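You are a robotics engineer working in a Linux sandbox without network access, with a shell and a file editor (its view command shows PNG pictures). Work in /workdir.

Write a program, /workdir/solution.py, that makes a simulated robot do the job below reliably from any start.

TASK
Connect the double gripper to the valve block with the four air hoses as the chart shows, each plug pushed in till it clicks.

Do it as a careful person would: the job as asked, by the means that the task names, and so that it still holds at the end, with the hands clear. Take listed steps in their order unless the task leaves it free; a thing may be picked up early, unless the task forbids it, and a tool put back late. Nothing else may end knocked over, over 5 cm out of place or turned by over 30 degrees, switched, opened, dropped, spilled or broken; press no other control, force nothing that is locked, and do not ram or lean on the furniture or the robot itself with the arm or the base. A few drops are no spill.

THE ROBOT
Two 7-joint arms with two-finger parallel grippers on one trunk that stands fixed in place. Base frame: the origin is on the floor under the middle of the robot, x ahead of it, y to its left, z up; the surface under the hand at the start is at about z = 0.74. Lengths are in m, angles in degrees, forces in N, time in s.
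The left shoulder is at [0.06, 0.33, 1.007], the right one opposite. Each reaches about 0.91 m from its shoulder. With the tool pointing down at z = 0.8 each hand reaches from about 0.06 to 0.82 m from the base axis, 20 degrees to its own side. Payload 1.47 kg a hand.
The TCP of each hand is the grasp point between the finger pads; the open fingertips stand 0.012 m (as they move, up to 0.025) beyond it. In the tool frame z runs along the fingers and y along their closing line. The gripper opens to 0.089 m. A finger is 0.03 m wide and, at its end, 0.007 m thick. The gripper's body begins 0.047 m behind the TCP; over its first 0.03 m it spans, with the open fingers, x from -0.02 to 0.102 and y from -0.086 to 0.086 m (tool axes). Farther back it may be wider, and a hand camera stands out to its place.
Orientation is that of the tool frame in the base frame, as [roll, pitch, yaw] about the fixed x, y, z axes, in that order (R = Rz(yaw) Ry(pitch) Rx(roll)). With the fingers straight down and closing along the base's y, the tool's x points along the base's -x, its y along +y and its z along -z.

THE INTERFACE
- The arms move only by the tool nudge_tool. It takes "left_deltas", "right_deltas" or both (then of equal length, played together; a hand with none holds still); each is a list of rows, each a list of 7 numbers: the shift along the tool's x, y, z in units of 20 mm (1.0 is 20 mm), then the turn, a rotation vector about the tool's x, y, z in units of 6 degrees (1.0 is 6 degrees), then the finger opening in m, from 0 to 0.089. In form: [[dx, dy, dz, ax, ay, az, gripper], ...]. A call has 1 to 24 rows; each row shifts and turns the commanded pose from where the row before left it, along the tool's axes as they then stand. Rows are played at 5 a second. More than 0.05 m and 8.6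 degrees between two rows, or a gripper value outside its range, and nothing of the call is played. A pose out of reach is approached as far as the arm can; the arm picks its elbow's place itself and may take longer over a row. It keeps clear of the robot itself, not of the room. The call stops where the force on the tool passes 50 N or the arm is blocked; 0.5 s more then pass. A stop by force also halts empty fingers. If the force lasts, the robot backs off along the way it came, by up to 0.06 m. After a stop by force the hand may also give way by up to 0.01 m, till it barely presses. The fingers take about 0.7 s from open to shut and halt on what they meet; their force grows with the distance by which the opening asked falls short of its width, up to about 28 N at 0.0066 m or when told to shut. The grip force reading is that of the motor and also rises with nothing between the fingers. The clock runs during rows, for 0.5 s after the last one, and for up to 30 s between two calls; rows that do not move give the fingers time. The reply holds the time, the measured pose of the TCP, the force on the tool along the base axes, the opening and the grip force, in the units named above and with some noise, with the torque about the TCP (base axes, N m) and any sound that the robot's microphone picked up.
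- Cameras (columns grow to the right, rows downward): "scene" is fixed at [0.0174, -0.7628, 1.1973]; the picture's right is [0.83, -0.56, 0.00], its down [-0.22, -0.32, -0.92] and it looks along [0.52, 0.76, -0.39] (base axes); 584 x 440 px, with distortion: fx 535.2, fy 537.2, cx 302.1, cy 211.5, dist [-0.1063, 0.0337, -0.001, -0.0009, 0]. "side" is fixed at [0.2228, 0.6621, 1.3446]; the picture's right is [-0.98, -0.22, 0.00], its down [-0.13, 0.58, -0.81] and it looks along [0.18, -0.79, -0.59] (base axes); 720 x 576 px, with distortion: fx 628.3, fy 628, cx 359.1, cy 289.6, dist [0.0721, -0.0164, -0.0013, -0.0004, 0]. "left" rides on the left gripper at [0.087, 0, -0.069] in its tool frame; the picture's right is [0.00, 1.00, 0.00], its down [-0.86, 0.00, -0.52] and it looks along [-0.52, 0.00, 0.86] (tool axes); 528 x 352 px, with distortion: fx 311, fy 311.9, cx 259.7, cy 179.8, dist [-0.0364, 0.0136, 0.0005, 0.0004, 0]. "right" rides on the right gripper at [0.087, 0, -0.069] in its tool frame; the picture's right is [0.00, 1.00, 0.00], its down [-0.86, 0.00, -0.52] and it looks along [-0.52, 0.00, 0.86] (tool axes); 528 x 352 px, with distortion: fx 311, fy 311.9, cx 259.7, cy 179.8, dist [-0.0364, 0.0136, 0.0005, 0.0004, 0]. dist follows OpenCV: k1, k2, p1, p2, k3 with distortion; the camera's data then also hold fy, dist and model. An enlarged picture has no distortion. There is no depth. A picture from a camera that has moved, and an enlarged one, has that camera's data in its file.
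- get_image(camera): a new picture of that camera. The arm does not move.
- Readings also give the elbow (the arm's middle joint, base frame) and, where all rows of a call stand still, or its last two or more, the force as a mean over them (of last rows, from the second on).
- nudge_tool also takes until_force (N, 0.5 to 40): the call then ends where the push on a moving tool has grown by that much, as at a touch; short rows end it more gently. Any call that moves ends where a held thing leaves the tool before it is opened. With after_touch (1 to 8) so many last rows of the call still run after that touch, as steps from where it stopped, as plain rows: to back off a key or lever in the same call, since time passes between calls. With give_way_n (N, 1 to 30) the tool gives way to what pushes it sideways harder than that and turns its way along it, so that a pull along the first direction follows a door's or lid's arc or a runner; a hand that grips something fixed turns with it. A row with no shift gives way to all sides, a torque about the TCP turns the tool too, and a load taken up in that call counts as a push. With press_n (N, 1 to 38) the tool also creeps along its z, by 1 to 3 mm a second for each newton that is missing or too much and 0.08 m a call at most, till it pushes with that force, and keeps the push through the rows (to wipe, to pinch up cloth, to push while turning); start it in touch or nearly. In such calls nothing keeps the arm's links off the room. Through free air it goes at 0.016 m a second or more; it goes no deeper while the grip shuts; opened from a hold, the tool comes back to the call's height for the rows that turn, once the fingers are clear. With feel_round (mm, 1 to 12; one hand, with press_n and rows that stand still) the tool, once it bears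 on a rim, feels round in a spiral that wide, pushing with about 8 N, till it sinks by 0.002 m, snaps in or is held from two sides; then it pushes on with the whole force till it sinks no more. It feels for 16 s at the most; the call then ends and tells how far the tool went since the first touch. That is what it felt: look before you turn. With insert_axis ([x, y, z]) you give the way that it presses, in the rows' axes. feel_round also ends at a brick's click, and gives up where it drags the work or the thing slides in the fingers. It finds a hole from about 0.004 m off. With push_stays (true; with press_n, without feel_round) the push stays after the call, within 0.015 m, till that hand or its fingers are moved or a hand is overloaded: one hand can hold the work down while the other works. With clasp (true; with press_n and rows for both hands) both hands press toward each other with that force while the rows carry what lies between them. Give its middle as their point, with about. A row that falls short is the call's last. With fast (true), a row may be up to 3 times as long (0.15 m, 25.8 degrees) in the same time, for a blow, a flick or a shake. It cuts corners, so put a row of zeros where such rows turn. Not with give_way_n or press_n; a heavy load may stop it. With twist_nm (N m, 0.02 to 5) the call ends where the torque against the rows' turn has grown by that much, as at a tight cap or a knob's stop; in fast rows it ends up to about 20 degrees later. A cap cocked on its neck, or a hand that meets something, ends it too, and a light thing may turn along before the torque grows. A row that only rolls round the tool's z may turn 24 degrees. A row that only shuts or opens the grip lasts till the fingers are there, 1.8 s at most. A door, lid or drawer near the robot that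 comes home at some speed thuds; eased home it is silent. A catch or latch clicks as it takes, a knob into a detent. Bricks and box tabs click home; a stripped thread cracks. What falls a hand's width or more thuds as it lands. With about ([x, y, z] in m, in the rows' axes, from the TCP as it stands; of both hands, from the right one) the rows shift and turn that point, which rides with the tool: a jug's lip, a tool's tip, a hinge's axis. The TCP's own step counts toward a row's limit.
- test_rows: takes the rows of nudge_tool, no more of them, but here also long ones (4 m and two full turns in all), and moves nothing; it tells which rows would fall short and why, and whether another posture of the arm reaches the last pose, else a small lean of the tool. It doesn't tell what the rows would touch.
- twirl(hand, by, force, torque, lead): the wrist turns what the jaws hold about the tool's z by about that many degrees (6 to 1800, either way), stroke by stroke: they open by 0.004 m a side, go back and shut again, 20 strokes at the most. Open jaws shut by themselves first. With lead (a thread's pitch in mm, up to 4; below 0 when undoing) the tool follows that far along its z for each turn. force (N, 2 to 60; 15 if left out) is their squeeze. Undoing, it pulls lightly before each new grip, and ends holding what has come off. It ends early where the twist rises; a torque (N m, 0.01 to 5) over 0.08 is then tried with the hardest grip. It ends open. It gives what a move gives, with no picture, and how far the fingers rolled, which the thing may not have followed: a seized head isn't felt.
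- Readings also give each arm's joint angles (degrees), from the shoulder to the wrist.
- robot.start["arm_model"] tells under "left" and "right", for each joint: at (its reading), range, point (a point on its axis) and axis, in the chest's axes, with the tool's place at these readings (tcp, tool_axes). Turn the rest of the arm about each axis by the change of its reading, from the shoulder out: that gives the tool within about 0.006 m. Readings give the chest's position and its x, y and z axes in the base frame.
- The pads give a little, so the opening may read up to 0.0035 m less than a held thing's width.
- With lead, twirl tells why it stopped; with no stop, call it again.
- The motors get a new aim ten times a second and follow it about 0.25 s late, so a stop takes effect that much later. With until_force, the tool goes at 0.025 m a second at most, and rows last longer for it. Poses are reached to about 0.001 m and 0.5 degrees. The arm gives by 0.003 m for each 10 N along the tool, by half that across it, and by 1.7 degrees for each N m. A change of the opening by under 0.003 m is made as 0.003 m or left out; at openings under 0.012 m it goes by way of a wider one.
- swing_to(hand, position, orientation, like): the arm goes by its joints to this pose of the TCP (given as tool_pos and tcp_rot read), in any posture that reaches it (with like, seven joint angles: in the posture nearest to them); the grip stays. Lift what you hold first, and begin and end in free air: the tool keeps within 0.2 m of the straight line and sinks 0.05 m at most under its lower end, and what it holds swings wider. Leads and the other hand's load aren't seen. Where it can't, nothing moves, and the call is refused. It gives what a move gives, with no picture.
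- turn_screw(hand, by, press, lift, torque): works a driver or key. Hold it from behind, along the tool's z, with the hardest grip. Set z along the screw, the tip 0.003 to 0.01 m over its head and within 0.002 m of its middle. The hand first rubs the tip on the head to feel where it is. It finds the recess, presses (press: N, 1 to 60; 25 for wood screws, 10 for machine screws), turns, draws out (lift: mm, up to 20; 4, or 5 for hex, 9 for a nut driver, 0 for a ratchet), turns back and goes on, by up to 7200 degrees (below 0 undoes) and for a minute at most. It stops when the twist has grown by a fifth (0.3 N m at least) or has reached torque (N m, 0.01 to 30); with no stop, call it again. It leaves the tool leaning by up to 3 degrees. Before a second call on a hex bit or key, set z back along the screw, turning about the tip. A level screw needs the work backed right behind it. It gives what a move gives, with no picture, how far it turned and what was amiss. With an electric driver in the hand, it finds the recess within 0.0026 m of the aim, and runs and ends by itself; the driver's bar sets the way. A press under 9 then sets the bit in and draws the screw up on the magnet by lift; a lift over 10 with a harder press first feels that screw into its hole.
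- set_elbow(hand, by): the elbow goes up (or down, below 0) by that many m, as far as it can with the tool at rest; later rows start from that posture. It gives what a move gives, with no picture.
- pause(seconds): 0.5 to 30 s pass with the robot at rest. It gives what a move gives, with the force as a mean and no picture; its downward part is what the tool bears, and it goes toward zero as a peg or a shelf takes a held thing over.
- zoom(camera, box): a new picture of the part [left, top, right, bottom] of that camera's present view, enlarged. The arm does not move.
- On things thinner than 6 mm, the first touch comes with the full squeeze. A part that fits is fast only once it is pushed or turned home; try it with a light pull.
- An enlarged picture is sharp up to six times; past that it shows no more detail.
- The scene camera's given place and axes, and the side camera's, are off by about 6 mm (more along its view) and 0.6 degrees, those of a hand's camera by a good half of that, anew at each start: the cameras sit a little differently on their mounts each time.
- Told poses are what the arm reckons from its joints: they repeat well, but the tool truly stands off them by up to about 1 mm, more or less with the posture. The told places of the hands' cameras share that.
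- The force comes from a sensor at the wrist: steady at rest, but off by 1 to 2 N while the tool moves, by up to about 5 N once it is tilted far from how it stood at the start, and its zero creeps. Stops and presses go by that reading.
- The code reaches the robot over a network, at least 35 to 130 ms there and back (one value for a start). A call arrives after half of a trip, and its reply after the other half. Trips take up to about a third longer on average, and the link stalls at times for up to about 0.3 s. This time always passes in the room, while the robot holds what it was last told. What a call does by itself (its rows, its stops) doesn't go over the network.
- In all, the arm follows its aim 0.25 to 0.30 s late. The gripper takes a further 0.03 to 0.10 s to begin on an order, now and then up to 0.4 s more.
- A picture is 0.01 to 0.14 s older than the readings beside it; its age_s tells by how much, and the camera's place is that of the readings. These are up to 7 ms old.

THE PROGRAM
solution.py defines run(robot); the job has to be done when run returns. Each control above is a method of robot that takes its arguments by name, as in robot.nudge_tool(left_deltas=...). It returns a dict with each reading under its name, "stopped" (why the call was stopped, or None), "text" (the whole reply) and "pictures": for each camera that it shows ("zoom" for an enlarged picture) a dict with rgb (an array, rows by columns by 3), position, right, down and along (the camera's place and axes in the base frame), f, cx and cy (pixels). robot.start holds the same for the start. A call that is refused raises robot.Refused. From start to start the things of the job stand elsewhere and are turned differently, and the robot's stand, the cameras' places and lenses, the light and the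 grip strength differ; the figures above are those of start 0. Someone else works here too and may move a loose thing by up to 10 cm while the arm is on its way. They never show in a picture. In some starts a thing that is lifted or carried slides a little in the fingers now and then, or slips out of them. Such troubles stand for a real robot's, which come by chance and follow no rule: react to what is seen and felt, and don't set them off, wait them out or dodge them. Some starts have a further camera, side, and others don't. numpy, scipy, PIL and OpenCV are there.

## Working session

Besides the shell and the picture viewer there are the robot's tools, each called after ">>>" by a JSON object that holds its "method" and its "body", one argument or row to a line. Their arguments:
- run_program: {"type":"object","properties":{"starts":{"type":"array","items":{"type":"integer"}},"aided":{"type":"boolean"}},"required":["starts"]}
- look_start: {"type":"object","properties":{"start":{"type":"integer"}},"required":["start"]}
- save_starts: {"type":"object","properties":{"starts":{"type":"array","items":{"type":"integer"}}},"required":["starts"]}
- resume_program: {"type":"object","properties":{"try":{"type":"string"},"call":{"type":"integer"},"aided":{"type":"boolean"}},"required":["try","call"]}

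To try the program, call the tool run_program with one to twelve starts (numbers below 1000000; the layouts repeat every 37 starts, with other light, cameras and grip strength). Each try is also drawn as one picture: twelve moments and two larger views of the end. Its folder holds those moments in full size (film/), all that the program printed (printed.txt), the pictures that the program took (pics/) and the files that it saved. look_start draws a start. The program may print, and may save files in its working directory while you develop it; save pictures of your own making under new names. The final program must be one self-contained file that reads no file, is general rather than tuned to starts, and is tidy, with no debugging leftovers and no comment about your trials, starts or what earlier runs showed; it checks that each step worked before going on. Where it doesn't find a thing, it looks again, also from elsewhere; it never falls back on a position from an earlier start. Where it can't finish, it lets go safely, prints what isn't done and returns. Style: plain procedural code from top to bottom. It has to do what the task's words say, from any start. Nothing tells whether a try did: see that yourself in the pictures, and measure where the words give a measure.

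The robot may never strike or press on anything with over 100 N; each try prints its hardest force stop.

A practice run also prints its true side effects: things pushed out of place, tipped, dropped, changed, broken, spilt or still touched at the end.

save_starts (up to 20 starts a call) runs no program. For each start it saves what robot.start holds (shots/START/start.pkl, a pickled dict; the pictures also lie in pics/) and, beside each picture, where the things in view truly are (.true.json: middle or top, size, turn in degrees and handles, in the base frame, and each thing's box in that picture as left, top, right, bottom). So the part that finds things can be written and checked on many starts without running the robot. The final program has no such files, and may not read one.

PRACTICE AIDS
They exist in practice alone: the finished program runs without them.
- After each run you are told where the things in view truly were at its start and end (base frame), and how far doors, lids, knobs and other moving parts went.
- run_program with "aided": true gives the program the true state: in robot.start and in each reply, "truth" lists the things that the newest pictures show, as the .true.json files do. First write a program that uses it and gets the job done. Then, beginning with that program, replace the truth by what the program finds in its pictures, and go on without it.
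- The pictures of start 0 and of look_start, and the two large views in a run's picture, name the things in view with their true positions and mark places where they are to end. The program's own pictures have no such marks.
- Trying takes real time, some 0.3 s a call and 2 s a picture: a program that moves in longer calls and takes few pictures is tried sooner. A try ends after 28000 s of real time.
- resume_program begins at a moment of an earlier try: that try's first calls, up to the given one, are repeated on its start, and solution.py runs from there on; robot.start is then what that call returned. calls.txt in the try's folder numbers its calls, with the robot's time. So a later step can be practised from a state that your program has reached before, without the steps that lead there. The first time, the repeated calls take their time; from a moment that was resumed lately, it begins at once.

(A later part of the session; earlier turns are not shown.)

>>> {"method": "run_program", "body": {
  "starts": [807552,837443,630282,639238,753293,791594,755572,764318,676943,752298,813725,806226]
}}

```text
start 807552: the program ran to its end; ended at 466 s after 249 calls; force stops 0; side effects: none; picture: runs/027_start807552/film.png
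truly, at the start (base frame, m): blue air hose middle [0.33, 0.12, 0.743]; blue hose plug middle [0.296, 0.369, 0.748], turned -172.0 degrees; blue hose plug middle [0.364, -0.128, 0.748], turned -172.0 degrees; red air hose middle [0.288, -0.037, 0.743]; red hose plug middle [0.268, 0.213, 0.748], turned -175.0 degrees; red hose plug middle [0.308, -0.288, 0.748], turned -175.0 degrees; green air hose middle [0.451, 0.103, 0.743]; green hose plug middle [0.442, 0.353, 0.748], turned -178.0 degrees; green hose plug middle [0.459, -0.148, 0.748], turned -178.0 degrees; black air hose middle [0.402, 0.164, 0.743]; black hose plug middle [0.361, 0.411, 0.748], turned -171.0 degrees; black hose plug middle [0.444, -0.084, 0.748], turned -171.0 degrees; hose chart middle [0.746, 0.072, 0.873], turned -86.0 degrees; blue spacer middle [0.46, 0.585, 0.749], turned -90.0 degrees; steel pulley middle [0.37, 0.585, 0.749], turned -90.0 degrees
truly, at the end (base frame, m): blue air hose middle [0.372, 0.066, 0.762]; blue hose plug middle [0.481, 0.22, 0.785], turned 90.0 degrees; blue hose plug middle [0.481, -0.08, 0.785], turned -90.0 degrees; red air hose middle [0.368, 0.061, 0.763]; red hose plug middle [0.481, 0.18, 0.785], turned 90.0 degrees; red hose plug middle [0.481, 0.0, 0.785], turned -90.0 degrees; green air hose middle [0.369, 0.023, 0.759]; green hose plug middle [0.481, 0.14, 0.785], turned 90.0 degrees; green hose plug middle [0.481, -0.12, 0.785], turned -90.0 degrees; black air hose middle [0.375, 0.071, 0.761]; black hose plug middle [0.481, 0.1, 0.785], turned 90.0 degrees; black hose plug middle [0.481, -0.04, 0.785], turned -90.0 degrees; steel pulley middle [0.37, 0.585, 0.749], turned -90.0 degrees; blue spacer middle [0.46, 0.585, 0.749], turned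 -90.0 degrees; brown sample box lid flap middle [0.39, 0.675, 0.741], turned to 0.0 degrees (shut 90.0, open 0.0)
truly, parts that move: brown sample box lid flap turns from 90 (shut) to 0 (open) degrees: 0 at the start, 0 to 0 on the way, 0 at the end; brown sample box right lid wing turns from 90 (shut) to 0 (open) degrees: 0 at the start, 0 to 0 on the way, 0 at the end; brown sample box lid turns from 90 (shut) to 0 (open) degrees: 0 at the start, 0 to 0 on the way, 0 at the end
All four hoses are connected.

start 837443: the program ran to its end; ended at 553 s after 282 calls; force stops 0; side effects: none; picture: runs/027_start837443/film.png
truly, at the start (base frame, m): blue air hose middle [0.376, 0.034, 0.743]; blue hose plug middle [0.415, 0.282, 0.748], turned 171.0 degrees; blue hose plug middle [0.336, -0.214, 0.748], turned 171.0 degrees; red air hose middle [0.292, -0.116, 0.743]; red hose plug middle [0.255, 0.132, 0.748], turned -171.0 degrees; red hose plug middle [0.329, -0.364, 0.748], turned -171.0 degrees; green air hose middle [0.45, 0.002, 0.743]; green hose plug middle [0.479, 0.251, 0.748], turned 174.0 degrees; green hose plug middle [0.395, -0.241, 0.748], turned 156.0 degrees; black air hose middle [0.411, -0.101, 0.743]; black hose plug middle [0.377, 0.148, 0.748], turned -172.0 degrees; black hose plug middle [0.443, -0.349, 0.748], turned -173.0 degrees
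truly, at the end (base frame, m): blue air hose middle [0.374, -0.03, 0.759]; blue hose plug middle [0.481, 0.12, 0.785], turned 90.0 degrees; blue hose plug middle [0.481, -0.18, 0.785], turned -90.0 degrees; red air hose middle [0.356, -0.009, 0.761]; red hose plug middle [0.481, 0.08, 0.785], turned 90.0 degrees; red hose plug middle [0.481, -0.1, 0.785], turned -90.0 degrees; green air hose middle [0.367, -0.101, 0.759]; green hose plug middle [0.481, 0.04, 0.785], turned 89.0 degrees; green hose plug middle [0.481, -0.22, 0.785], turned -90.0 degrees; black air hose middle [0.383, -0.104, 0.761]; black hose plug middle [0.481, 0.0, 0.785], turned 90.0 degrees; black hose plug middle [0.481, -0.14, 0.785], turned -90.0 degrees; steel pulley middle [0.37, 0.485, 0.749], turned -90.0 degrees; blue spacer middle [0.46, 0.485, 0.749], turned -90.0 degrees; brown sample box lid flap middle [0.39, 0.575, 0.741], turned to 0.0 degrees (shut 90.0, open 0.0); brown sample box right lid wing middle [0.294, 0.663, 0.741], turned to 0.0 degrees (shut 90.0, open 0.0)
truly, parts that move: brown sample box lid flap turns from 90 (shut) to 0 (open) degrees: 0 at the start, 0 to 0 on the way, 0 at the end; brown sample box right lid wing turns from 90 (shut) to 0 (open) degrees: 0 at the start, 0 to 0 on the way, 0 at the end
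All four hoses are connected.

start 630282: the program ran to its end; ended at 454 s after 249 calls; force stops 0; side effects: none; picture: runs/027_start630282/film.png
truly, at the start (base frame, m): blue air hose middle [0.405, 0.15, 0.744]; blue hose plug middle [0.465, 0.393, 0.748], turned 167.0 degrees; blue hose plug middle [0.35, -0.095, 0.748], turned 168.0 degrees; red air hose middle [0.309, -0.017, 0.743]; red hose plug middle [0.263, 0.229, 0.748], turned -170.0 degrees; red hose plug middle [0.354, -0.264, 0.748], turned -170.0 degrees; green air hose middle [0.434, -0.032, 0.743]; green hose plug middle [0.449, 0.214, 0.748], turned -172.0 degrees; green hose plug middle [0.419, -0.277, 0.748], turned -168.0 degrees; black air hose middle [0.411, 0.092, 0.744]; black hose plug middle [0.367, 0.339, 0.748], turned -170.0 degrees; black hose plug middle [0.461, -0.153, 0.748], turned -172.0 degrees; hose chart middle [0.716, -0.031, 0.873], turned -91.0 degrees
truly, at the end (base frame, m): blue air hose middle [0.373, 0.069, 0.762]; blue hose plug middle [0.481, 0.22, 0.785], turned 90.0 degrees; blue hose plug middle [0.481, -0.08, 0.785], turned -90.0 degrees; red air hose middle [0.358, 0.075, 0.762]; red hose plug middle [0.481, 0.18, 0.785], turned 90.0 degrees; red hose plug middle [0.481, 0.0, 0.785], turned -90.0 degrees; green air hose middle [0.367, 0.001, 0.758]; green hose plug middle [0.481, 0.14, 0.785], turned 90.0 degrees; green hose plug middle [0.481, -0.12, 0.785], turned -90.0 degrees; black air hose middle [0.359, 0.048, 0.761]; black hose plug middle [0.481, 0.1, 0.785], turned 90.0 degrees; black hose plug middle [0.481, -0.04, 0.785], turned -90.0 degrees; steel pulley middle [0.37, 0.585, 0.749], turned -90.0 degrees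; blue spacer middle [0.46, 0.585, 0.749], turned -90.0 degrees; brown sample box lid flap middle [0.39, 0.675, 0.741], turned to 0.0 degrees (shut 90.0, open 0.0)
truly, parts that move: brown sample box lid flap turns from 90 (shut) to 0 (open) degrees: 0 at the start, 0 to 0 on the way, 0 at the end; brown sample box left lid wing turns from 90 (shut) to 0 (open) degrees: 0 at the start, 0 to 0 on the way, 0 at the end; brown sample box lid turns from 90 (shut) to 0 (open) degrees: 0 at the start, 0 to 0 on the way, 0 at the end
All four hoses are connected.

start 639238: the program ran to its end; ended at 509 s after 274 calls; force stops 0; side effects: none; picture: runs/027_start639238/film.png
truly, at the start (base frame, m): blue air hose middle [0.471, 0.027, 0.743]; blue hose plug middle [0.522, 0.271, 0.748], turned 169.0 degrees; blue hose plug middle [0.424, -0.216, 0.748], turned -178.0 degrees; red air hose middle [0.294, -0.15, 0.743]; red hose plug middle [0.271, 0.1, 0.748], turned -175.0 degrees; red hose plug middle [0.318, -0.4, 0.748], turned -175.0 degrees; green air hose middle [0.472, -0.043, 0.744]; green hose plug middle [0.44, 0.197, 0.748], turned 167.0 degrees; green hose plug middle [0.491, -0.284, 0.748], turned 167.0 degrees; black air hose middle [0.357, -0.179, 0.743]; black hose plug middle [0.355, 0.072, 0.748], turned -180.0 degrees; black hose plug middle [0.358, -0.43, 0.748], turned -180.0 degrees
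truly, at the end (base frame, m): blue air hose middle [0.423, -0.08, 0.76]; blue hose plug middle [0.531, 0.07, 0.785], turned 90.0 degrees; blue hose plug middle [0.531, -0.23, 0.785], turned -90.0 degrees; red air hose middle [0.406, -0.058, 0.761]; red hose plug middle [0.531, 0.03, 0.785], turned 90.0 degrees; red hose plug middle [0.531, -0.15, 0.785], turned -90.0 degrees; green air hose middle [0.466, -0.133, 0.782]; green hose plug middle [0.531, -0.01, 0.785], turned 90.0 degrees; green hose plug middle [0.53, -0.27, 0.785], turned -90.0 degrees; black air hose middle [0.406, -0.136, 0.76]; black hose plug middle [0.531, -0.05, 0.785], turned 90.0 degrees; black hose plug middle [0.531, -0.19, 0.785], turned -90.0 degrees; steel pulley middle [0.42, 0.435, 0.749], turned -90.0 degrees; brown sample box lid flap middle [0.44, 0.525, 0.741], turned to 0.0 degrees (shut 90.0, open 0.0); brown sample box right lid wing middle [0.344, 0.613, 0.741], turned to 0.0 degrees (shut 90.0, open 0.0); blue spacer middle [0.51, 0.435, 0.749], turned -90.0 degrees
truly, parts that move: brown sample box lid flap turns from 90 (shut) to 0 (open) degrees: 0 at the start, 0 to 0 on the way, 0 at the end; brown sample box right lid wing turns from 90 (shut) to 0 (open) degrees: 0 at the start, 0 to 0 on the way, 0 at the end
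All four hoses are connected.

start 753293: the program ran to its end; ended at 448 s after 249 calls; force stops 0; side effects: none; picture: runs/027_start753293/film.png
truly, at the start (base frame, m): blue air hose middle [0.518, -0.179, 0.743]; blue hose plug middle [0.552, 0.07, 0.748], turned 172.0 degrees; blue hose plug middle [0.485, -0.427, 0.748], turned 172.0 degrees; red air hose middle [0.398, -0.219, 0.743]; red hose plug middle [0.386, 0.031, 0.748], turned -177.0 degrees; red hose plug middle [0.41, -0.47, 0.748], turned -177.0 degrees; green air hose middle [0.471, -0.012, 0.745]; green hose plug middle [0.413, 0.232, 0.748], turned -165.0 degrees; green hose plug middle [0.534, -0.254, 0.748], turned -161.0 degrees; black air hose middle [0.488, -0.007, 0.743]; black hose plug middle [0.478, 0.234, 0.748], turned -157.0 degrees; black hose plug middle [0.482, -0.251, 0.748], turned -165.0 degrees; steel pulley middle [0.47, 0.435, 0.749], turned -90.0 degrees; blue spacer middle [0.56, 0.435, 0.749], turned -90.0 degrees
truly, at the end (base frame, m): blue air hose middle [0.473, -0.084, 0.76]; blue hose plug middle [0.581, 0.07, 0.785], turned 90.0 degrees; blue hose plug middle [0.581, -0.23, 0.785], turned -90.0 degrees; red air hose middle [0.46, -0.086, 0.761]; red hose plug middle [0.581, 0.03, 0.785], turned 90.0 degrees; red hose plug middle [0.581, -0.15, 0.785], turned -90.0 degrees; green air hose middle [0.471, -0.131, 0.76]; green hose plug middle [0.581, -0.01, 0.785], turned 89.0 degrees; green hose plug middle [0.581, -0.27, 0.785], turned -90.0 degrees; black air hose middle [0.453, -0.121, 0.761]; black hose plug middle [0.581, -0.05, 0.785], turned 91.0 degrees; black hose plug middle [0.581, -0.19, 0.785], turned -90.0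 degrees; steel pulley middle [0.47, 0.435, 0.749], turned -90.0 degrees; brown sample box right lid wing middle [0.394, 0.613, 0.741], turned to 0.0 degrees (shut 90.0, open 0.0); brown sample box lid flap middle [0.49, 0.525, 0.741], turned to 0.0 degrees (shut 90.0, open 0.0); blue spacer middle [0.56, 0.435, 0.749], turned -90.0 degrees
truly, parts that move: brown sample box right lid wing turns from 90 (shut) to 0 (open) degrees: 0 at the start, 0 to 0 on the way, 0 at the end; brown sample box lid flap turns from 90 (shut) to 0 (open) degrees: 0 at the start, 0 to 0 on the way, 0 at the end; brown sample box lid turns from 90 (shut) to 0 (open) degrees: 0 at the start, 0 to 0 on the way, 0 at the end
All four hoses are connected.

start 791594: the program ran to its end; ended at 544 s after 285 calls; force stops 0; side effects: none; picture: runs/027_start791594/film.png
truly, at the start (base frame, m): blue air hose middle [0.486, -0.126, 0.743]; blue hose plug middle [0.505, 0.12, 0.748], turned -169.0 degrees; blue hose plug middle [0.456, -0.374, 0.748], turned 175.0 degrees; red air hose middle [0.291, -0.041, 0.743]; red hose plug middle [0.304, 0.209, 0.748], turned 177.0 degrees; red hose plug middle [0.278, -0.292, 0.748], turned 177.0 degrees; green air hose middle [0.516, 0.011, 0.743]; green hose plug middle [0.525, 0.258, 0.748], turned 178.0 degrees; green hose plug middle [0.432, -0.213, 0.748], turned 137.0 degrees; black air hose middle [0.501, 0.062, 0.745]; black hose plug middle [0.46, 0.309, 0.748], turned -174.0 degrees; black hose plug middle [0.509, -0.183, 0.748], turned 166.0 degrees
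truly, at the end (base frame, m): blue air hose middle [0.431, -0.042, 0.756]; blue hose plug middle [0.531, 0.12, 0.785], turned 90.0 degrees; blue hose plug middle [0.531, -0.18, 0.785], turned -90.0 degrees; red air hose middle [0.405, -0.01, 0.762]; red hose plug middle [0.531, 0.08, 0.785], turned 90.0 degrees; red hose plug middle [0.531, -0.1, 0.785], turned -90.0 degrees; green air hose middle [0.425, -0.068, 0.762]; green hose plug middle [0.531, 0.04, 0.785], turned 90.0 degrees; green hose plug middle [0.531, -0.22, 0.785], turned -90.0 degrees; black air hose middle [0.412, -0.034, 0.76]; black hose plug middle [0.531, 0.0, 0.785], turned 90.0 degrees; black hose plug middle [0.531, -0.14, 0.785], turned -90.0 degrees; steel pulley middle [0.42, 0.485, 0.749], turned -90.0 degrees; brown sample box lid flap middle [0.44, 0.575, 0.741], turned to 0.0 degrees (shut 90.0, open 0.0); blue spacer middle [0.51, 0.485, 0.749], turned -90.0 degrees; brown sample box right lid wing middle [0.345, 0.662, 0.741], turned to 0.0 degrees (shut 90.0, open 0.0)
truly, parts that move: brown sample box lid flap turns from 90 (shut) to 0 (open) degrees: 0 at the start, 0 to 0 on the way, 0 at the end; brown sample box right lid wing turns from 90 (shut) to 0 (open) degrees: 0 at the start, 0 to 0 on the way, 0 at the end; brown sample box lid turns from 90 (shut) to 0 (open) degrees: 0 at the start, 0 to 0 on the way, 0 at the end
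All four hoses are connected.

start 755572: the program ran to its end; ended at 457 s after 250 calls; force stops 0; side effects: none; picture: runs/027_start755572/film.png
truly, at the start (base frame, m): blue air hose middle [0.436, -0.127, 0.743]; blue hose plug middle [0.4, 0.12, 0.748], turned -163.0 degrees; blue hose plug middle [0.449, -0.377, 0.748], turned -178.0 degrees; red air hose middle [0.371, -0.158, 0.743]; red hose plug middle [0.338, 0.091, 0.748], turned -173.0 degrees; red hose plug middle [0.403, -0.407, 0.748], turned -173.0 degrees; green air hose middle [0.441, 0.078, 0.743]; green hose plug middle [0.4, 0.325, 0.748], turned -171.0 degrees; green hose plug middle [0.481, -0.17, 0.748], turned -171.0 degrees; black air hose middle [0.323, -0.038, 0.743]; black hose plug middle [0.269, 0.207, 0.748], turned -167.0 degrees; black hose plug middle [0.371, -0.284, 0.748], turned -172.0 degrees; steel pulley middle [0.42, 0.485, 0.749], turned -90.0 degrees; blue spacer middle [0.51, 0.485, 0.749], turned -90.0 degrees
truly, at the end (base frame, m): blue air hose middle [0.425, -0.036, 0.758]; blue hose plug middle [0.531, 0.12, 0.785], turned 90.0 degrees; blue hose plug middle [0.531, -0.18, 0.785], turned -90.0 degrees; red air hose middle [0.424, -0.039, 0.762]; red hose plug middle [0.531, 0.08, 0.785], turned 90.0 degrees; red hose plug middle [0.531, -0.1, 0.785], turned -90.0 degrees; green air hose middle [0.421, -0.071, 0.76]; green hose plug middle [0.531, 0.04, 0.785], turned 90.0 degrees; green hose plug middle [0.531, -0.22, 0.785], turned -90.0 degrees; black air hose middle [0.404, -0.069, 0.761]; black hose plug middle [0.531, 0.0, 0.785], turned 90.0 degrees; black hose plug middle [0.531, -0.14, 0.785], turned -90.0 degrees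; steel pulley middle [0.42, 0.485, 0.749], turned -90.0 degrees; brown sample box lid flap middle [0.44, 0.575, 0.741], turned to 0.0 degrees (shut 90.0, open 0.0); blue spacer middle [0.51, 0.485, 0.749], turned -90.0 degrees; brown sample box right lid wing middle [0.345, 0.662, 0.741], turned to 0.0 degrees (shut 90.0, open 0.0)
truly, parts that move: brown sample box lid flap turns from 90 (shut) to 0 (open) degrees: 0 at the start, 0 to 0 on the way, 0 at the end; brown sample box right lid wing turns from 90 (shut) to 0 (open) degrees: 0 at the start, 0 to 0 on the way, 0 at the end
All four hoses are connected.

start 764318: the program ran to its end; ended at 451 s after 249 calls; force stops 0; side effects: none; picture: runs/027_start764318/film.png
truly, at the start (base frame, m): blue air hose middle [0.535, -0.187, 0.745]; blue hose plug middle [0.548, 0.052, 0.748], turned -159.0 degrees; blue hose plug middle [0.505, -0.426, 0.748], turned -169.0 degrees; red air hose middle [0.373, -0.188, 0.743]; red hose plug middle [0.385, 0.063, 0.748], turned 177.0 degrees; red hose plug middle [0.361, -0.438, 0.748], turned 177.0 degrees; green air hose middle [0.525, -0.058, 0.743]; green hose plug middle [0.485, 0.189, 0.748], turned -172.0 degrees; green hose plug middle [0.56, -0.306, 0.748], turned -171.0 degrees; black air hose middle [0.364, -0.034, 0.743]; black hose plug middle [0.392, 0.215, 0.748], turned 174.0 degrees; black hose plug middle [0.336, -0.284, 0.748], turned 174.0 degrees; steel pulley middle [0.47, 0.435, 0.749], turned -90.0 degrees
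truly, at the end (base frame, m): blue air hose middle [0.475, -0.081, 0.761]; blue hose plug middle [0.581, 0.07, 0.785], turned 90.0 degrees; blue hose plug middle [0.581, -0.23, 0.785], turned -90.0 degrees; red air hose middle [0.456, -0.058, 0.762]; red hose plug middle [0.581, 0.03, 0.785], turned 90.0 degrees; red hose plug middle [0.581, -0.15, 0.785], turned -90.0 degrees; green air hose middle [0.466, -0.142, 0.759]; green hose plug middle [0.581, -0.01, 0.785], turned 90.0 degrees; green hose plug middle [0.581, -0.27, 0.785], turned -90.0 degrees; black air hose middle [0.454, -0.123, 0.76]; black hose plug middle [0.581, -0.05, 0.785], turned 90.0 degrees; black hose plug middle [0.581, -0.19, 0.785], turned -90.0 degrees; steel pulley middle [0.47, 0.435, 0.749], turned -90.0 degrees; brown sample box lid flap middle [0.49, 0.525, 0.741], turned to 0.0 degrees (shut 90.0, open 0.0); blue spacer middle [0.56, 0.435, 0.749], turned -90.0 degrees
truly, parts that move: brown sample box lid flap turns from 90 (shut) to 0 (open) degrees: 0 at the start, 0 to 0 on the way, 0 at the end
All four hoses are connected.

start 676943: the program ran to its end; ended at 532 s after 278 calls; force stops 0; side effects: none; picture: runs/027_start676943/film.png
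truly, at the start (base frame, m): blue air hose middle [0.511, -0.196, 0.744]; blue hose plug middle [0.54, 0.053, 0.748], turned 176.0 degrees; blue hose plug middle [0.477, -0.445, 0.748], turned 173.0 degrees; red air hose middle [0.356, -0.086, 0.743]; red hose plug middle [0.374, 0.165, 0.748], turned 176.0 degrees; red hose plug middle [0.337, -0.336, 0.748], turned 176.0 degrees; green air hose middle [0.557, 0.006, 0.743]; green hose plug middle [0.602, 0.253, 0.748], turned 169.0 degrees; green hose plug middle [0.519, -0.243, 0.748], turned 172.0 degrees; black air hose middle [0.497, -0.057, 0.743]; black hose plug middle [0.482, 0.192, 0.748], turned -176.0 degrees; black hose plug middle [0.53, -0.302, 0.748], turned 178.0 degrees; hose chart middle [0.82, -0.065, 0.873], turned -86.0 degrees
truly, at the end (base frame, m): blue air hose middle [0.474, -0.083, 0.76]; blue hose plug middle [0.581, 0.07, 0.785], turned 90.0 degrees; blue hose plug middle [0.581, -0.23, 0.785], turned -90.0 degrees; red air hose middle [0.456, -0.063, 0.761]; red hose plug middle [0.581, 0.03, 0.785], turned 90.0 degrees; red hose plug middle [0.581, -0.15, 0.785], turned -90.0 degrees; green air hose middle [0.467, -0.134, 0.76]; green hose plug middle [0.581, -0.01, 0.785], turned 90.0 degrees; green hose plug middle [0.581, -0.27, 0.785], turned -90.0 degrees; black air hose middle [0.464, -0.104, 0.76]; black hose plug middle [0.581, -0.05, 0.785], turned 90.0 degrees; black hose plug middle [0.581, -0.19, 0.785], turned -90.0 degrees; steel pulley middle [0.47, 0.435, 0.749], turned -90.0 degrees; brown sample box right lid wing middle [0.394, 0.613, 0.741], turned to 0.0 degrees (shut 90.0, open 0.0); brown sample box lid flap middle [0.49, 0.525, 0.741], turned to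 0.0 degrees (shut 90.0, open 0.0); blue spacer middle [0.56, 0.435, 0.749], turned -90.0 degrees
truly, parts that move: brown sample box right lid wing turns from 90 (shut) to 0 (open) degrees: 0 at the start, 0 to 0 on the way, 0 at the end; brown sample box lid flap turns from 90 (shut) to 0 (open) degrees: 0 at the start, 0 to 0 on the way, 0 at the end; brown sample box lid turns from 90 (shut) to 0 (open) degrees: 0 at the start, 0 to 0 on the way, 0 at the end
All four hoses are connected.

start 752298: the program ran to its end; ended at 448 s after 249 calls; force stops 0; side effects: none; picture: runs/027_start752298/film.png
truly, at the start (base frame, m): blue air hose middle [0.456, -0.011, 0.743]; blue hose plug middle [0.436, 0.239, 0.748], turned -175.0 degrees; blue hose plug middle [0.477, -0.261, 0.748], turned -175.0 degrees; red air hose middle [0.311, -0.041, 0.744]; red hose plug middle [0.35, 0.206, 0.748], turned 168.0 degrees; red hose plug middle [0.313, -0.29, 0.748], turned -173.0 degrees; green air hose middle [0.499, -0.141, 0.743]; green hose plug middle [0.49, 0.109, 0.748], turned -178.0 degrees; green hose plug middle [0.508, -0.392, 0.748], turned -178.0 degrees; black air hose middle [0.32, -0.111, 0.743]; black hose plug middle [0.36, 0.136, 0.748], turned 170.0 degrees; black hose plug middle [0.262, -0.354, 0.748], turned 168.0 degrees; steel pulley middle [0.42, 0.435, 0.749], turned -90.0 degrees; blue spacer middle [0.51, 0.435, 0.749], turned -90.0 degrees
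truly, at the end (base frame, m): blue air hose middle [0.423, -0.08, 0.761]; blue hose plug middle [0.531, 0.07, 0.785], turned 90.0 degrees; blue hose plug middle [0.531, -0.23, 0.785], turned -90.0 degrees; red air hose middle [0.409, -0.081, 0.762]; red hose plug middle [0.531, 0.03, 0.785], turned 90.0 degrees; red hose plug middle [0.531, -0.15, 0.785], turned -90.0 degrees; green air hose middle [0.418, -0.134, 0.757]; green hose plug middle [0.531, -0.01, 0.785], turned 90.0 degrees; green hose plug middle [0.531, -0.27, 0.785], turned -90.0 degrees; black air hose middle [0.407, -0.11, 0.76]; black hose plug middle [0.531, -0.05, 0.785], turned 91.0 degrees; black hose plug middle [0.531, -0.19, 0.785], turned -90.0 degrees; steel pulley middle [0.42, 0.435, 0.749], turned -90.0 degrees; brown sample box lid flap middle [0.44, 0.525, 0.741], turned to 0.0 degrees (shut 90.0, open 0.0); blue spacer middle [0.51, 0.435, 0.749], turned -90.0 degrees
truly, parts that move: brown sample box lid flap turns from 90 (shut) to 0 (open) degrees: 0 at the start, 0 to 0 on the way, 0 at the end; brown sample box right lid wing turns from 90 (shut) to 0 (open) degrees: 0 at the start, 0 to 0 on the way, 0 at the end
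All four hoses are connected.

start 813725: the program ran to its end; ended at 469 s after 249 calls; force stops 0; side effects: none; picture: runs/027_start813725/film.png
truly, at the start (base frame, m): blue air hose middle [0.569, 0.169, 0.743]; blue hose plug middle [0.547, 0.419, 0.748], turned -175.0 degrees; blue hose plug middle [0.592, -0.081, 0.748], turned -175.0 degrees; red air hose middle [0.469, -0.018, 0.743]; red hose plug middle [0.411, 0.225, 0.748], turned -173.0 degrees; red hose plug middle [0.515, -0.264, 0.748], turned -170.0 degrees; green air hose middle [0.543, 0.092, 0.743]; green hose plug middle [0.536, 0.343, 0.748], turned -178.0 degrees; green hose plug middle [0.551, -0.159, 0.748], turned -178.0 degrees; black air hose middle [0.447, 0.093, 0.744]; black hose plug middle [0.441, 0.344, 0.748], turned -179.0 degrees; black hose plug middle [0.447, -0.157, 0.748], turned -179.0 degrees
truly, at the end (base frame, m): blue air hose middle [0.524, 0.075, 0.759]; blue hose plug middle [0.631, 0.22, 0.785], turned 90.0 degrees; blue hose plug middle [0.631, -0.08, 0.785], turned -90.0 degrees; red air hose middle [0.51, 0.065, 0.762]; red hose plug middle [0.631, 0.18, 0.785], turned 90.0 degrees; red hose plug middle [0.631, 0.0, 0.785], turned -90.0 degrees; green air hose middle [0.519, 0.024, 0.76]; green hose plug middle [0.631, 0.14, 0.785], turned 90.0 degrees; green hose plug middle [0.631, -0.12, 0.785], turned -90.0 degrees; black air hose middle [0.508, 0.053, 0.761]; black hose plug middle [0.631, 0.1, 0.785], turned 90.0 degrees; black hose plug middle [0.631, -0.04, 0.785], turned -90.0 degrees; steel pulley middle [0.52, 0.585, 0.749], turned -90.0 degrees
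truly, parts that move: brown sample box lid flap turns from 90 (shut) to 0 (open) degrees: 0 at the start, 0 to 0 on the way, 0 at the end; brown sample box lid turns from 90 (shut) to 0 (open) degrees: 0 at the start, 0 to 0 on the way, 0 at the end; brown sample box right lid wing turns from 90 (shut) to 0 (open) degrees: 0 at the start, 0 to 0 on the way, 0 at the end
All four hoses are connected.

start 806226: the program ran to its end; ended at 452 s after 249 calls; force stops 0; side effects: none; picture: runs/027_start806226/film.png
truly, at the start (base frame, m): blue air hose middle [0.397, 0.085, 0.744]; blue hose plug middle [0.348, 0.331, 0.748], turned -171.0 degrees; blue hose plug middle [0.453, -0.159, 0.748], turned -170.0 degrees; red air hose middle [0.249, 0.02, 0.743]; red hose plug middle [0.271, 0.27, 0.748], turned 175.0 degrees; red hose plug middle [0.227, -0.23, 0.748], turned 175.0 degrees; green air hose middle [0.445, 0.015, 0.743]; green hose plug middle [0.5, 0.259, 0.748], turned 166.0 degrees; green hose plug middle [0.393, -0.227, 0.748], turned 179.0 degrees; black air hose middle [0.372, 0.015, 0.744]; black hose plug middle [0.432, 0.258, 0.748], turned 172.0 degrees; black hose plug middle [0.31, -0.228, 0.748], turned 166.0 degrees; hose chart middle [0.748, 0.065, 0.873], turned -85.0 degrees; steel pulley middle [0.37, 0.535, 0.749], turned -90.0 degrees; blue spacer middle [0.46, 0.535, 0.749], turned -90.0 degrees
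truly, at the end (base frame, m): blue air hose middle [0.374, 0.02, 0.759]; blue hose plug middle [0.481, 0.17, 0.785], turned 90.0 degrees; blue hose plug middle [0.481, -0.13, 0.785], turned -90.0 degrees; red air hose middle [0.358, 0.022, 0.761]; red hose plug middle [0.481, 0.13, 0.785], turned 90.0 degrees; red hose plug middle [0.481, -0.05, 0.785], turned -90.0 degrees; green air hose middle [0.383, -0.018, 0.76]; green hose plug middle [0.481, 0.09, 0.785], turned 90.0 degrees; green hose plug middle [0.481, -0.17, 0.785], turned -90.0 degrees; black air hose middle [0.355, -0.009, 0.761]; black hose plug middle [0.481, 0.05, 0.785], turned 90.0 degrees; black hose plug middle [0.481, -0.09, 0.785], turned -90.0 degrees; steel pulley middle [0.37, 0.535, 0.749], turned -90.0 degrees; blue spacer middle [0.46, 0.535, 0.749], turned -90.0 degrees; brown sample box lid flap middle [0.39, 0.625, 0.741], turned to 0.0 degrees (shut 90.0, open 0.0); brown sample box right lid wing middle [0.295, 0.712, 0.741], turned to 0.0 degrees (shut 90.0, open 0.0)
truly, parts that move: brown sample box lid flap turns from 90 (shut) to 0 (open) degrees: 0 at the start, 0 to 0 on the way, 0 at the end; brown sample box right lid wing turns from 90 (shut) to 0 (open) degrees: 0 at the start, 0 to 0 on the way, 0 at the end
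All four hoses are connected.
```

```bash
cd /workdir && ls runs/026_start590451; sed -n 1,6p runs/026_start590451/calls.txt | cut -c1-250; grep -h -o -E "stopped[^;]{0,70}" runs/026_start590451/calls.txt | sort | uniq -c
```

```text
calls.txt
film
film.png
pics
printed.txt
solution.py
1 3.9 s swing_to
2 8.0 s swing_to
3 8.1 s get_image
4 8.8 s get_image
5 10.7 s swing_to
6 12.4 s nudge_tool
```

```bash
cd /workdir && ls runs/026_start590451/pics | head -12; ls runs/026_start590451/pics | wc -l; python3 - <<'E'
import glob,re
for d in sorted(glob.glob('runs/02[67]*')):
    L=[l.split()[-1] for l in open(d+'/calls.txt')]
    if len(L)==249: continue
    s=''.join({'swing_to':'S','get_image':'I','zoom':'z','nudge_tool':'.'}.get(x,'?') for x in L)
    print(d[-6:],len(L)); print('   ',' | '.join(re.split(r'S+\.*II',s)[2:]).replace('S',''))
E
```

```text
000_left.json
000_left.png
000_right.json
000_right.png
000_scene.json
000_scene.png
000_side.json
000_side.png
004_left.json
004_left.png
005_right.json
005_right.png
188
590451 338
    .z..z...........z..z. | .z..z......zz......z. | .z..z...........z..z. | .z..z......zz......z. | .z..z......zz......z. | .z..z......zz......z. | .z..z......zz.......z..z. | .z..z......zz......z. | .z..z......zz......z. | .z..z......zz......z. | .z..z......zz......z..z.
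766838 276
    .z..z......zz......z. | .z..z......zz......z. | .z..z......zz......z. | .z..z..........z..z. | .z..z......zz......z. | .z..z......zz......z. | .z..z......zz......z. | .z..z......zz......z. | .z..z......zz......z..z.
804688 302
    .z..z......zz......z. | .z..z.......z..z. | .z..z......zz......z. | .z..z......zz......z. | .z..z......zz......z. | .z..z...........z..z. | .z..z......zz......z. | .z..z......zz......z. | .z..z......zz......z. | .z..z......zz......z..z.
869833 278
    .z..z......zz......z. | .z..z......zz......z. | .z..z......zz......z. | .z..z......zz......z. | .z..z...........z..z. | .z..z......zz......z. | .z..z......zz......z. | .z..z......zz......z. | .z..z......zz......z..z.
639238 274
    .z..z......zz......z. | .z..z......zz......z. | .z..z......zz......z. | .z..z........z..z. | .z..z......zz......z. | .z..z......zz......z. | .z..z......zz......z. | .z..z......zz......z. | .z..z......zz......z..z.
676943 278
    .z..z...........z..z. | .z..z......zz......z. | .z..z......zz......z. | .z..z......zz......z. | .z..z......zz......z. | .z..z......zz......z. | .z..z......zz......z. | .z..z......zz......z. | .z..z......zz......z..z.
791594 285
    .z..z......zz......z. | .z..z...........z..z. | .z..z......zz......z. | .z..z......zz......z. | .z..z......zz.....zz......z. | .z..z......zz......z. | .z..z......zz......z. | .z..z......zz......z. | .z..z......zz......z..z.
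837443 282
    .z..z......zz......z. | .z..z......zz......z. | .z..z......zz.......z..z. | .z..z......zz......z. | .z..z......zz......z. | .z..z......zz......z. | .z..z......zz......z. | .z..z......zz......z. | .z..z......zz......z..z.
```

View /workdir/runs/027_start639238/film.png

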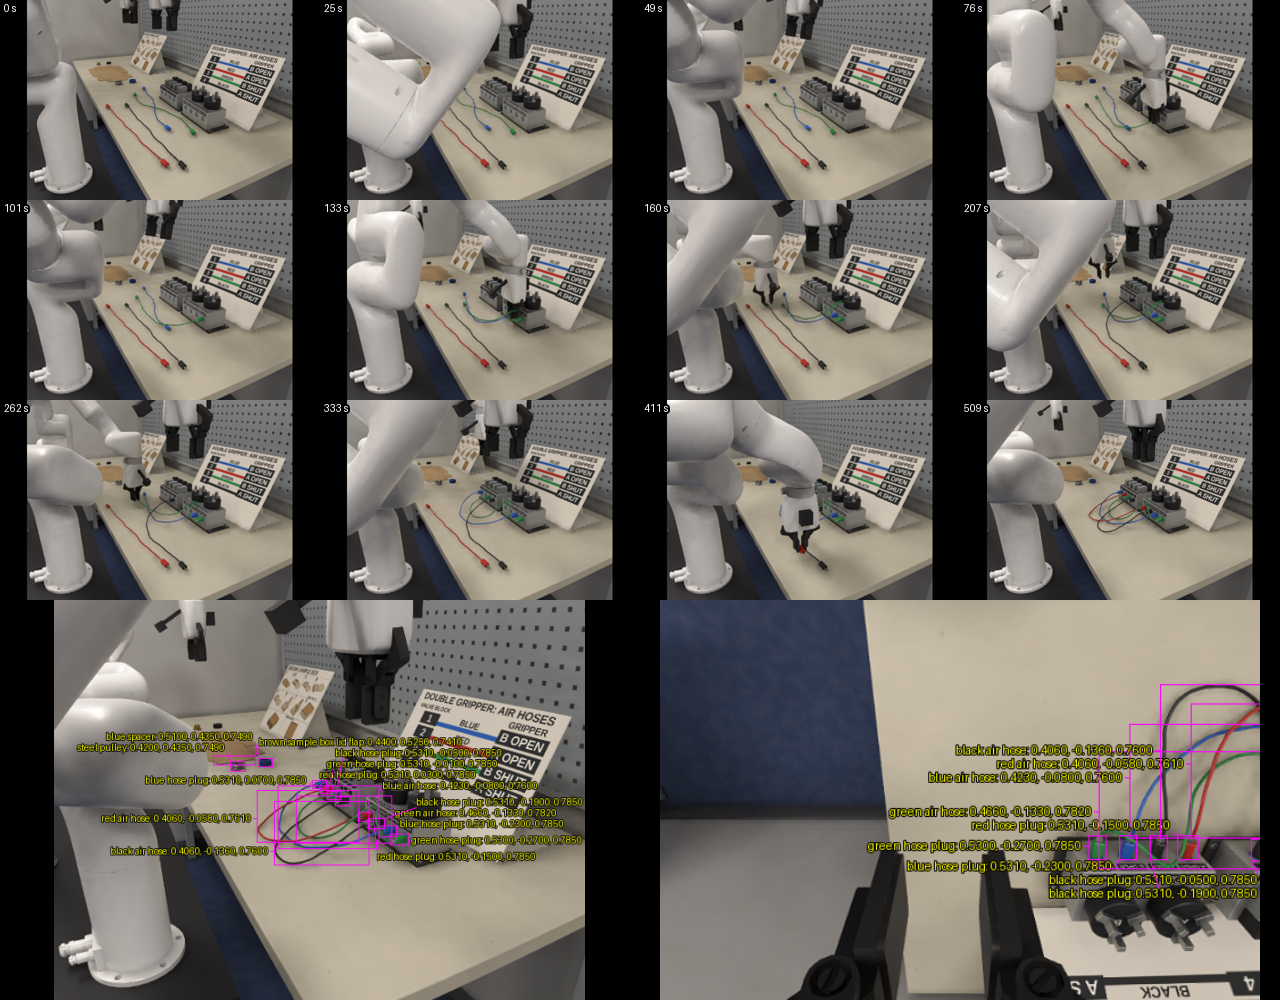

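```bash
cd /workdir && python3 - <<'E'
import glob,re,cv2,numpy as np
for d in ['runs/026_start804688','runs/027_start639238']:
    R=[l.split() for l in open(d+'/calls.txt')]
    s=''.join({'swing_to':'S','get_image':'I','zoom':'z','nudge_tool':'.'}[r[-1]] for r in R)
    for m in re.finditer(r'z\.\.z([.S]{7,9})z',s):
        if s[m.end()]!='z':
            a,b=m.start()+3,m.end()
            print(d,a+1,[(s[k],round(float(R[k][1])-float(R[k-1][1]),1)) for k in range(a,b)])
d='runs/027_start639238'
Z=sorted(glob.glob(d+'/pics/*zoom*.png'));print(Z[-2:])
cv2.imwrite('v.png',np.hstack([cv2.resize(cv2.imread(f)[::-1,::-1],(750,500)) for f in Z[-2:]]))
E
md5sum solution.py runs/026_start804688/solution.py runs/027_start806226/solution.py
```

```text
runs/026_start804688 65 [('z', 0.1), ('.', 1.7), ('.', 1.9), ('.', 1.4), ('.', 1.9), ('.', 1.4), ('.', 1.8), ('.', 3.5), ('z', 0.1)]
runs/027_start639238 119 [('z', 0.2), ('.', 1.8), ('.', 1.8), ('.', 1.5), ('.', 1.9), ('.', 2.8), ('.', 1.5), ('.', 1.5), ('.', 3.1), ('z', 0.1)]
['runs/027_start639238/pics/309_zoom.png', 'runs/027_start639238/pics/313_zoom.png']
beb04215cd87acbdfdfba2f1e12a9f8e  solution.py
beb04215cd87acbdfdfba2f1e12a9f8e  runs/026_start804688/solution.py
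beb04215cd87acbdfdfba2f1e12a9f8e  runs/027_start806226/solution.py
```

View /workdir/v.png

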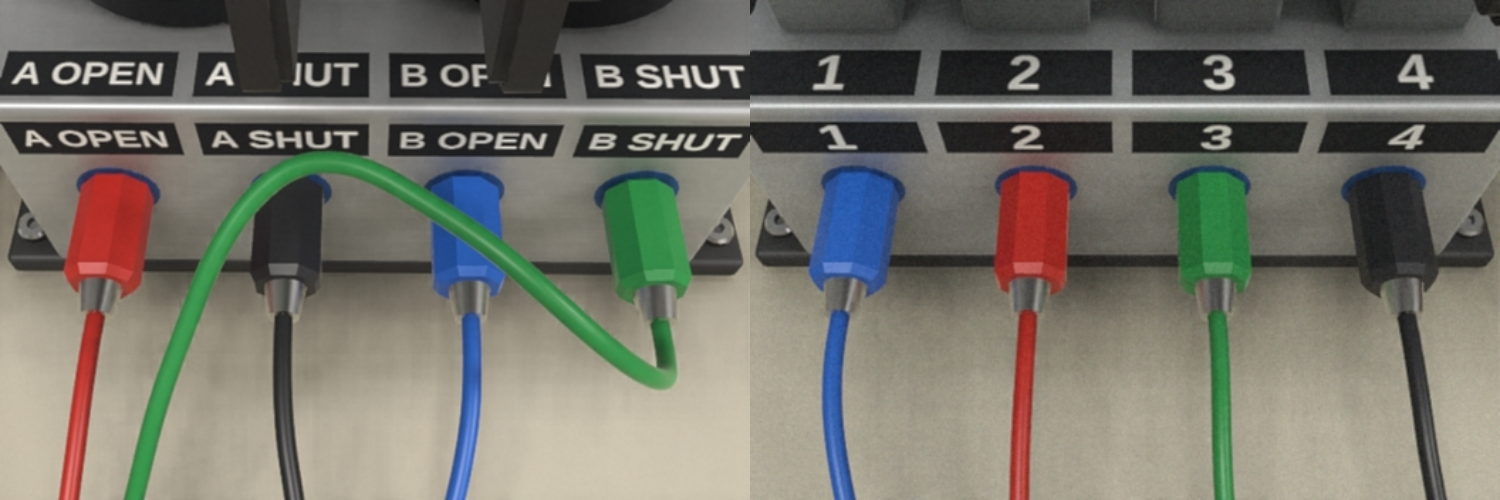

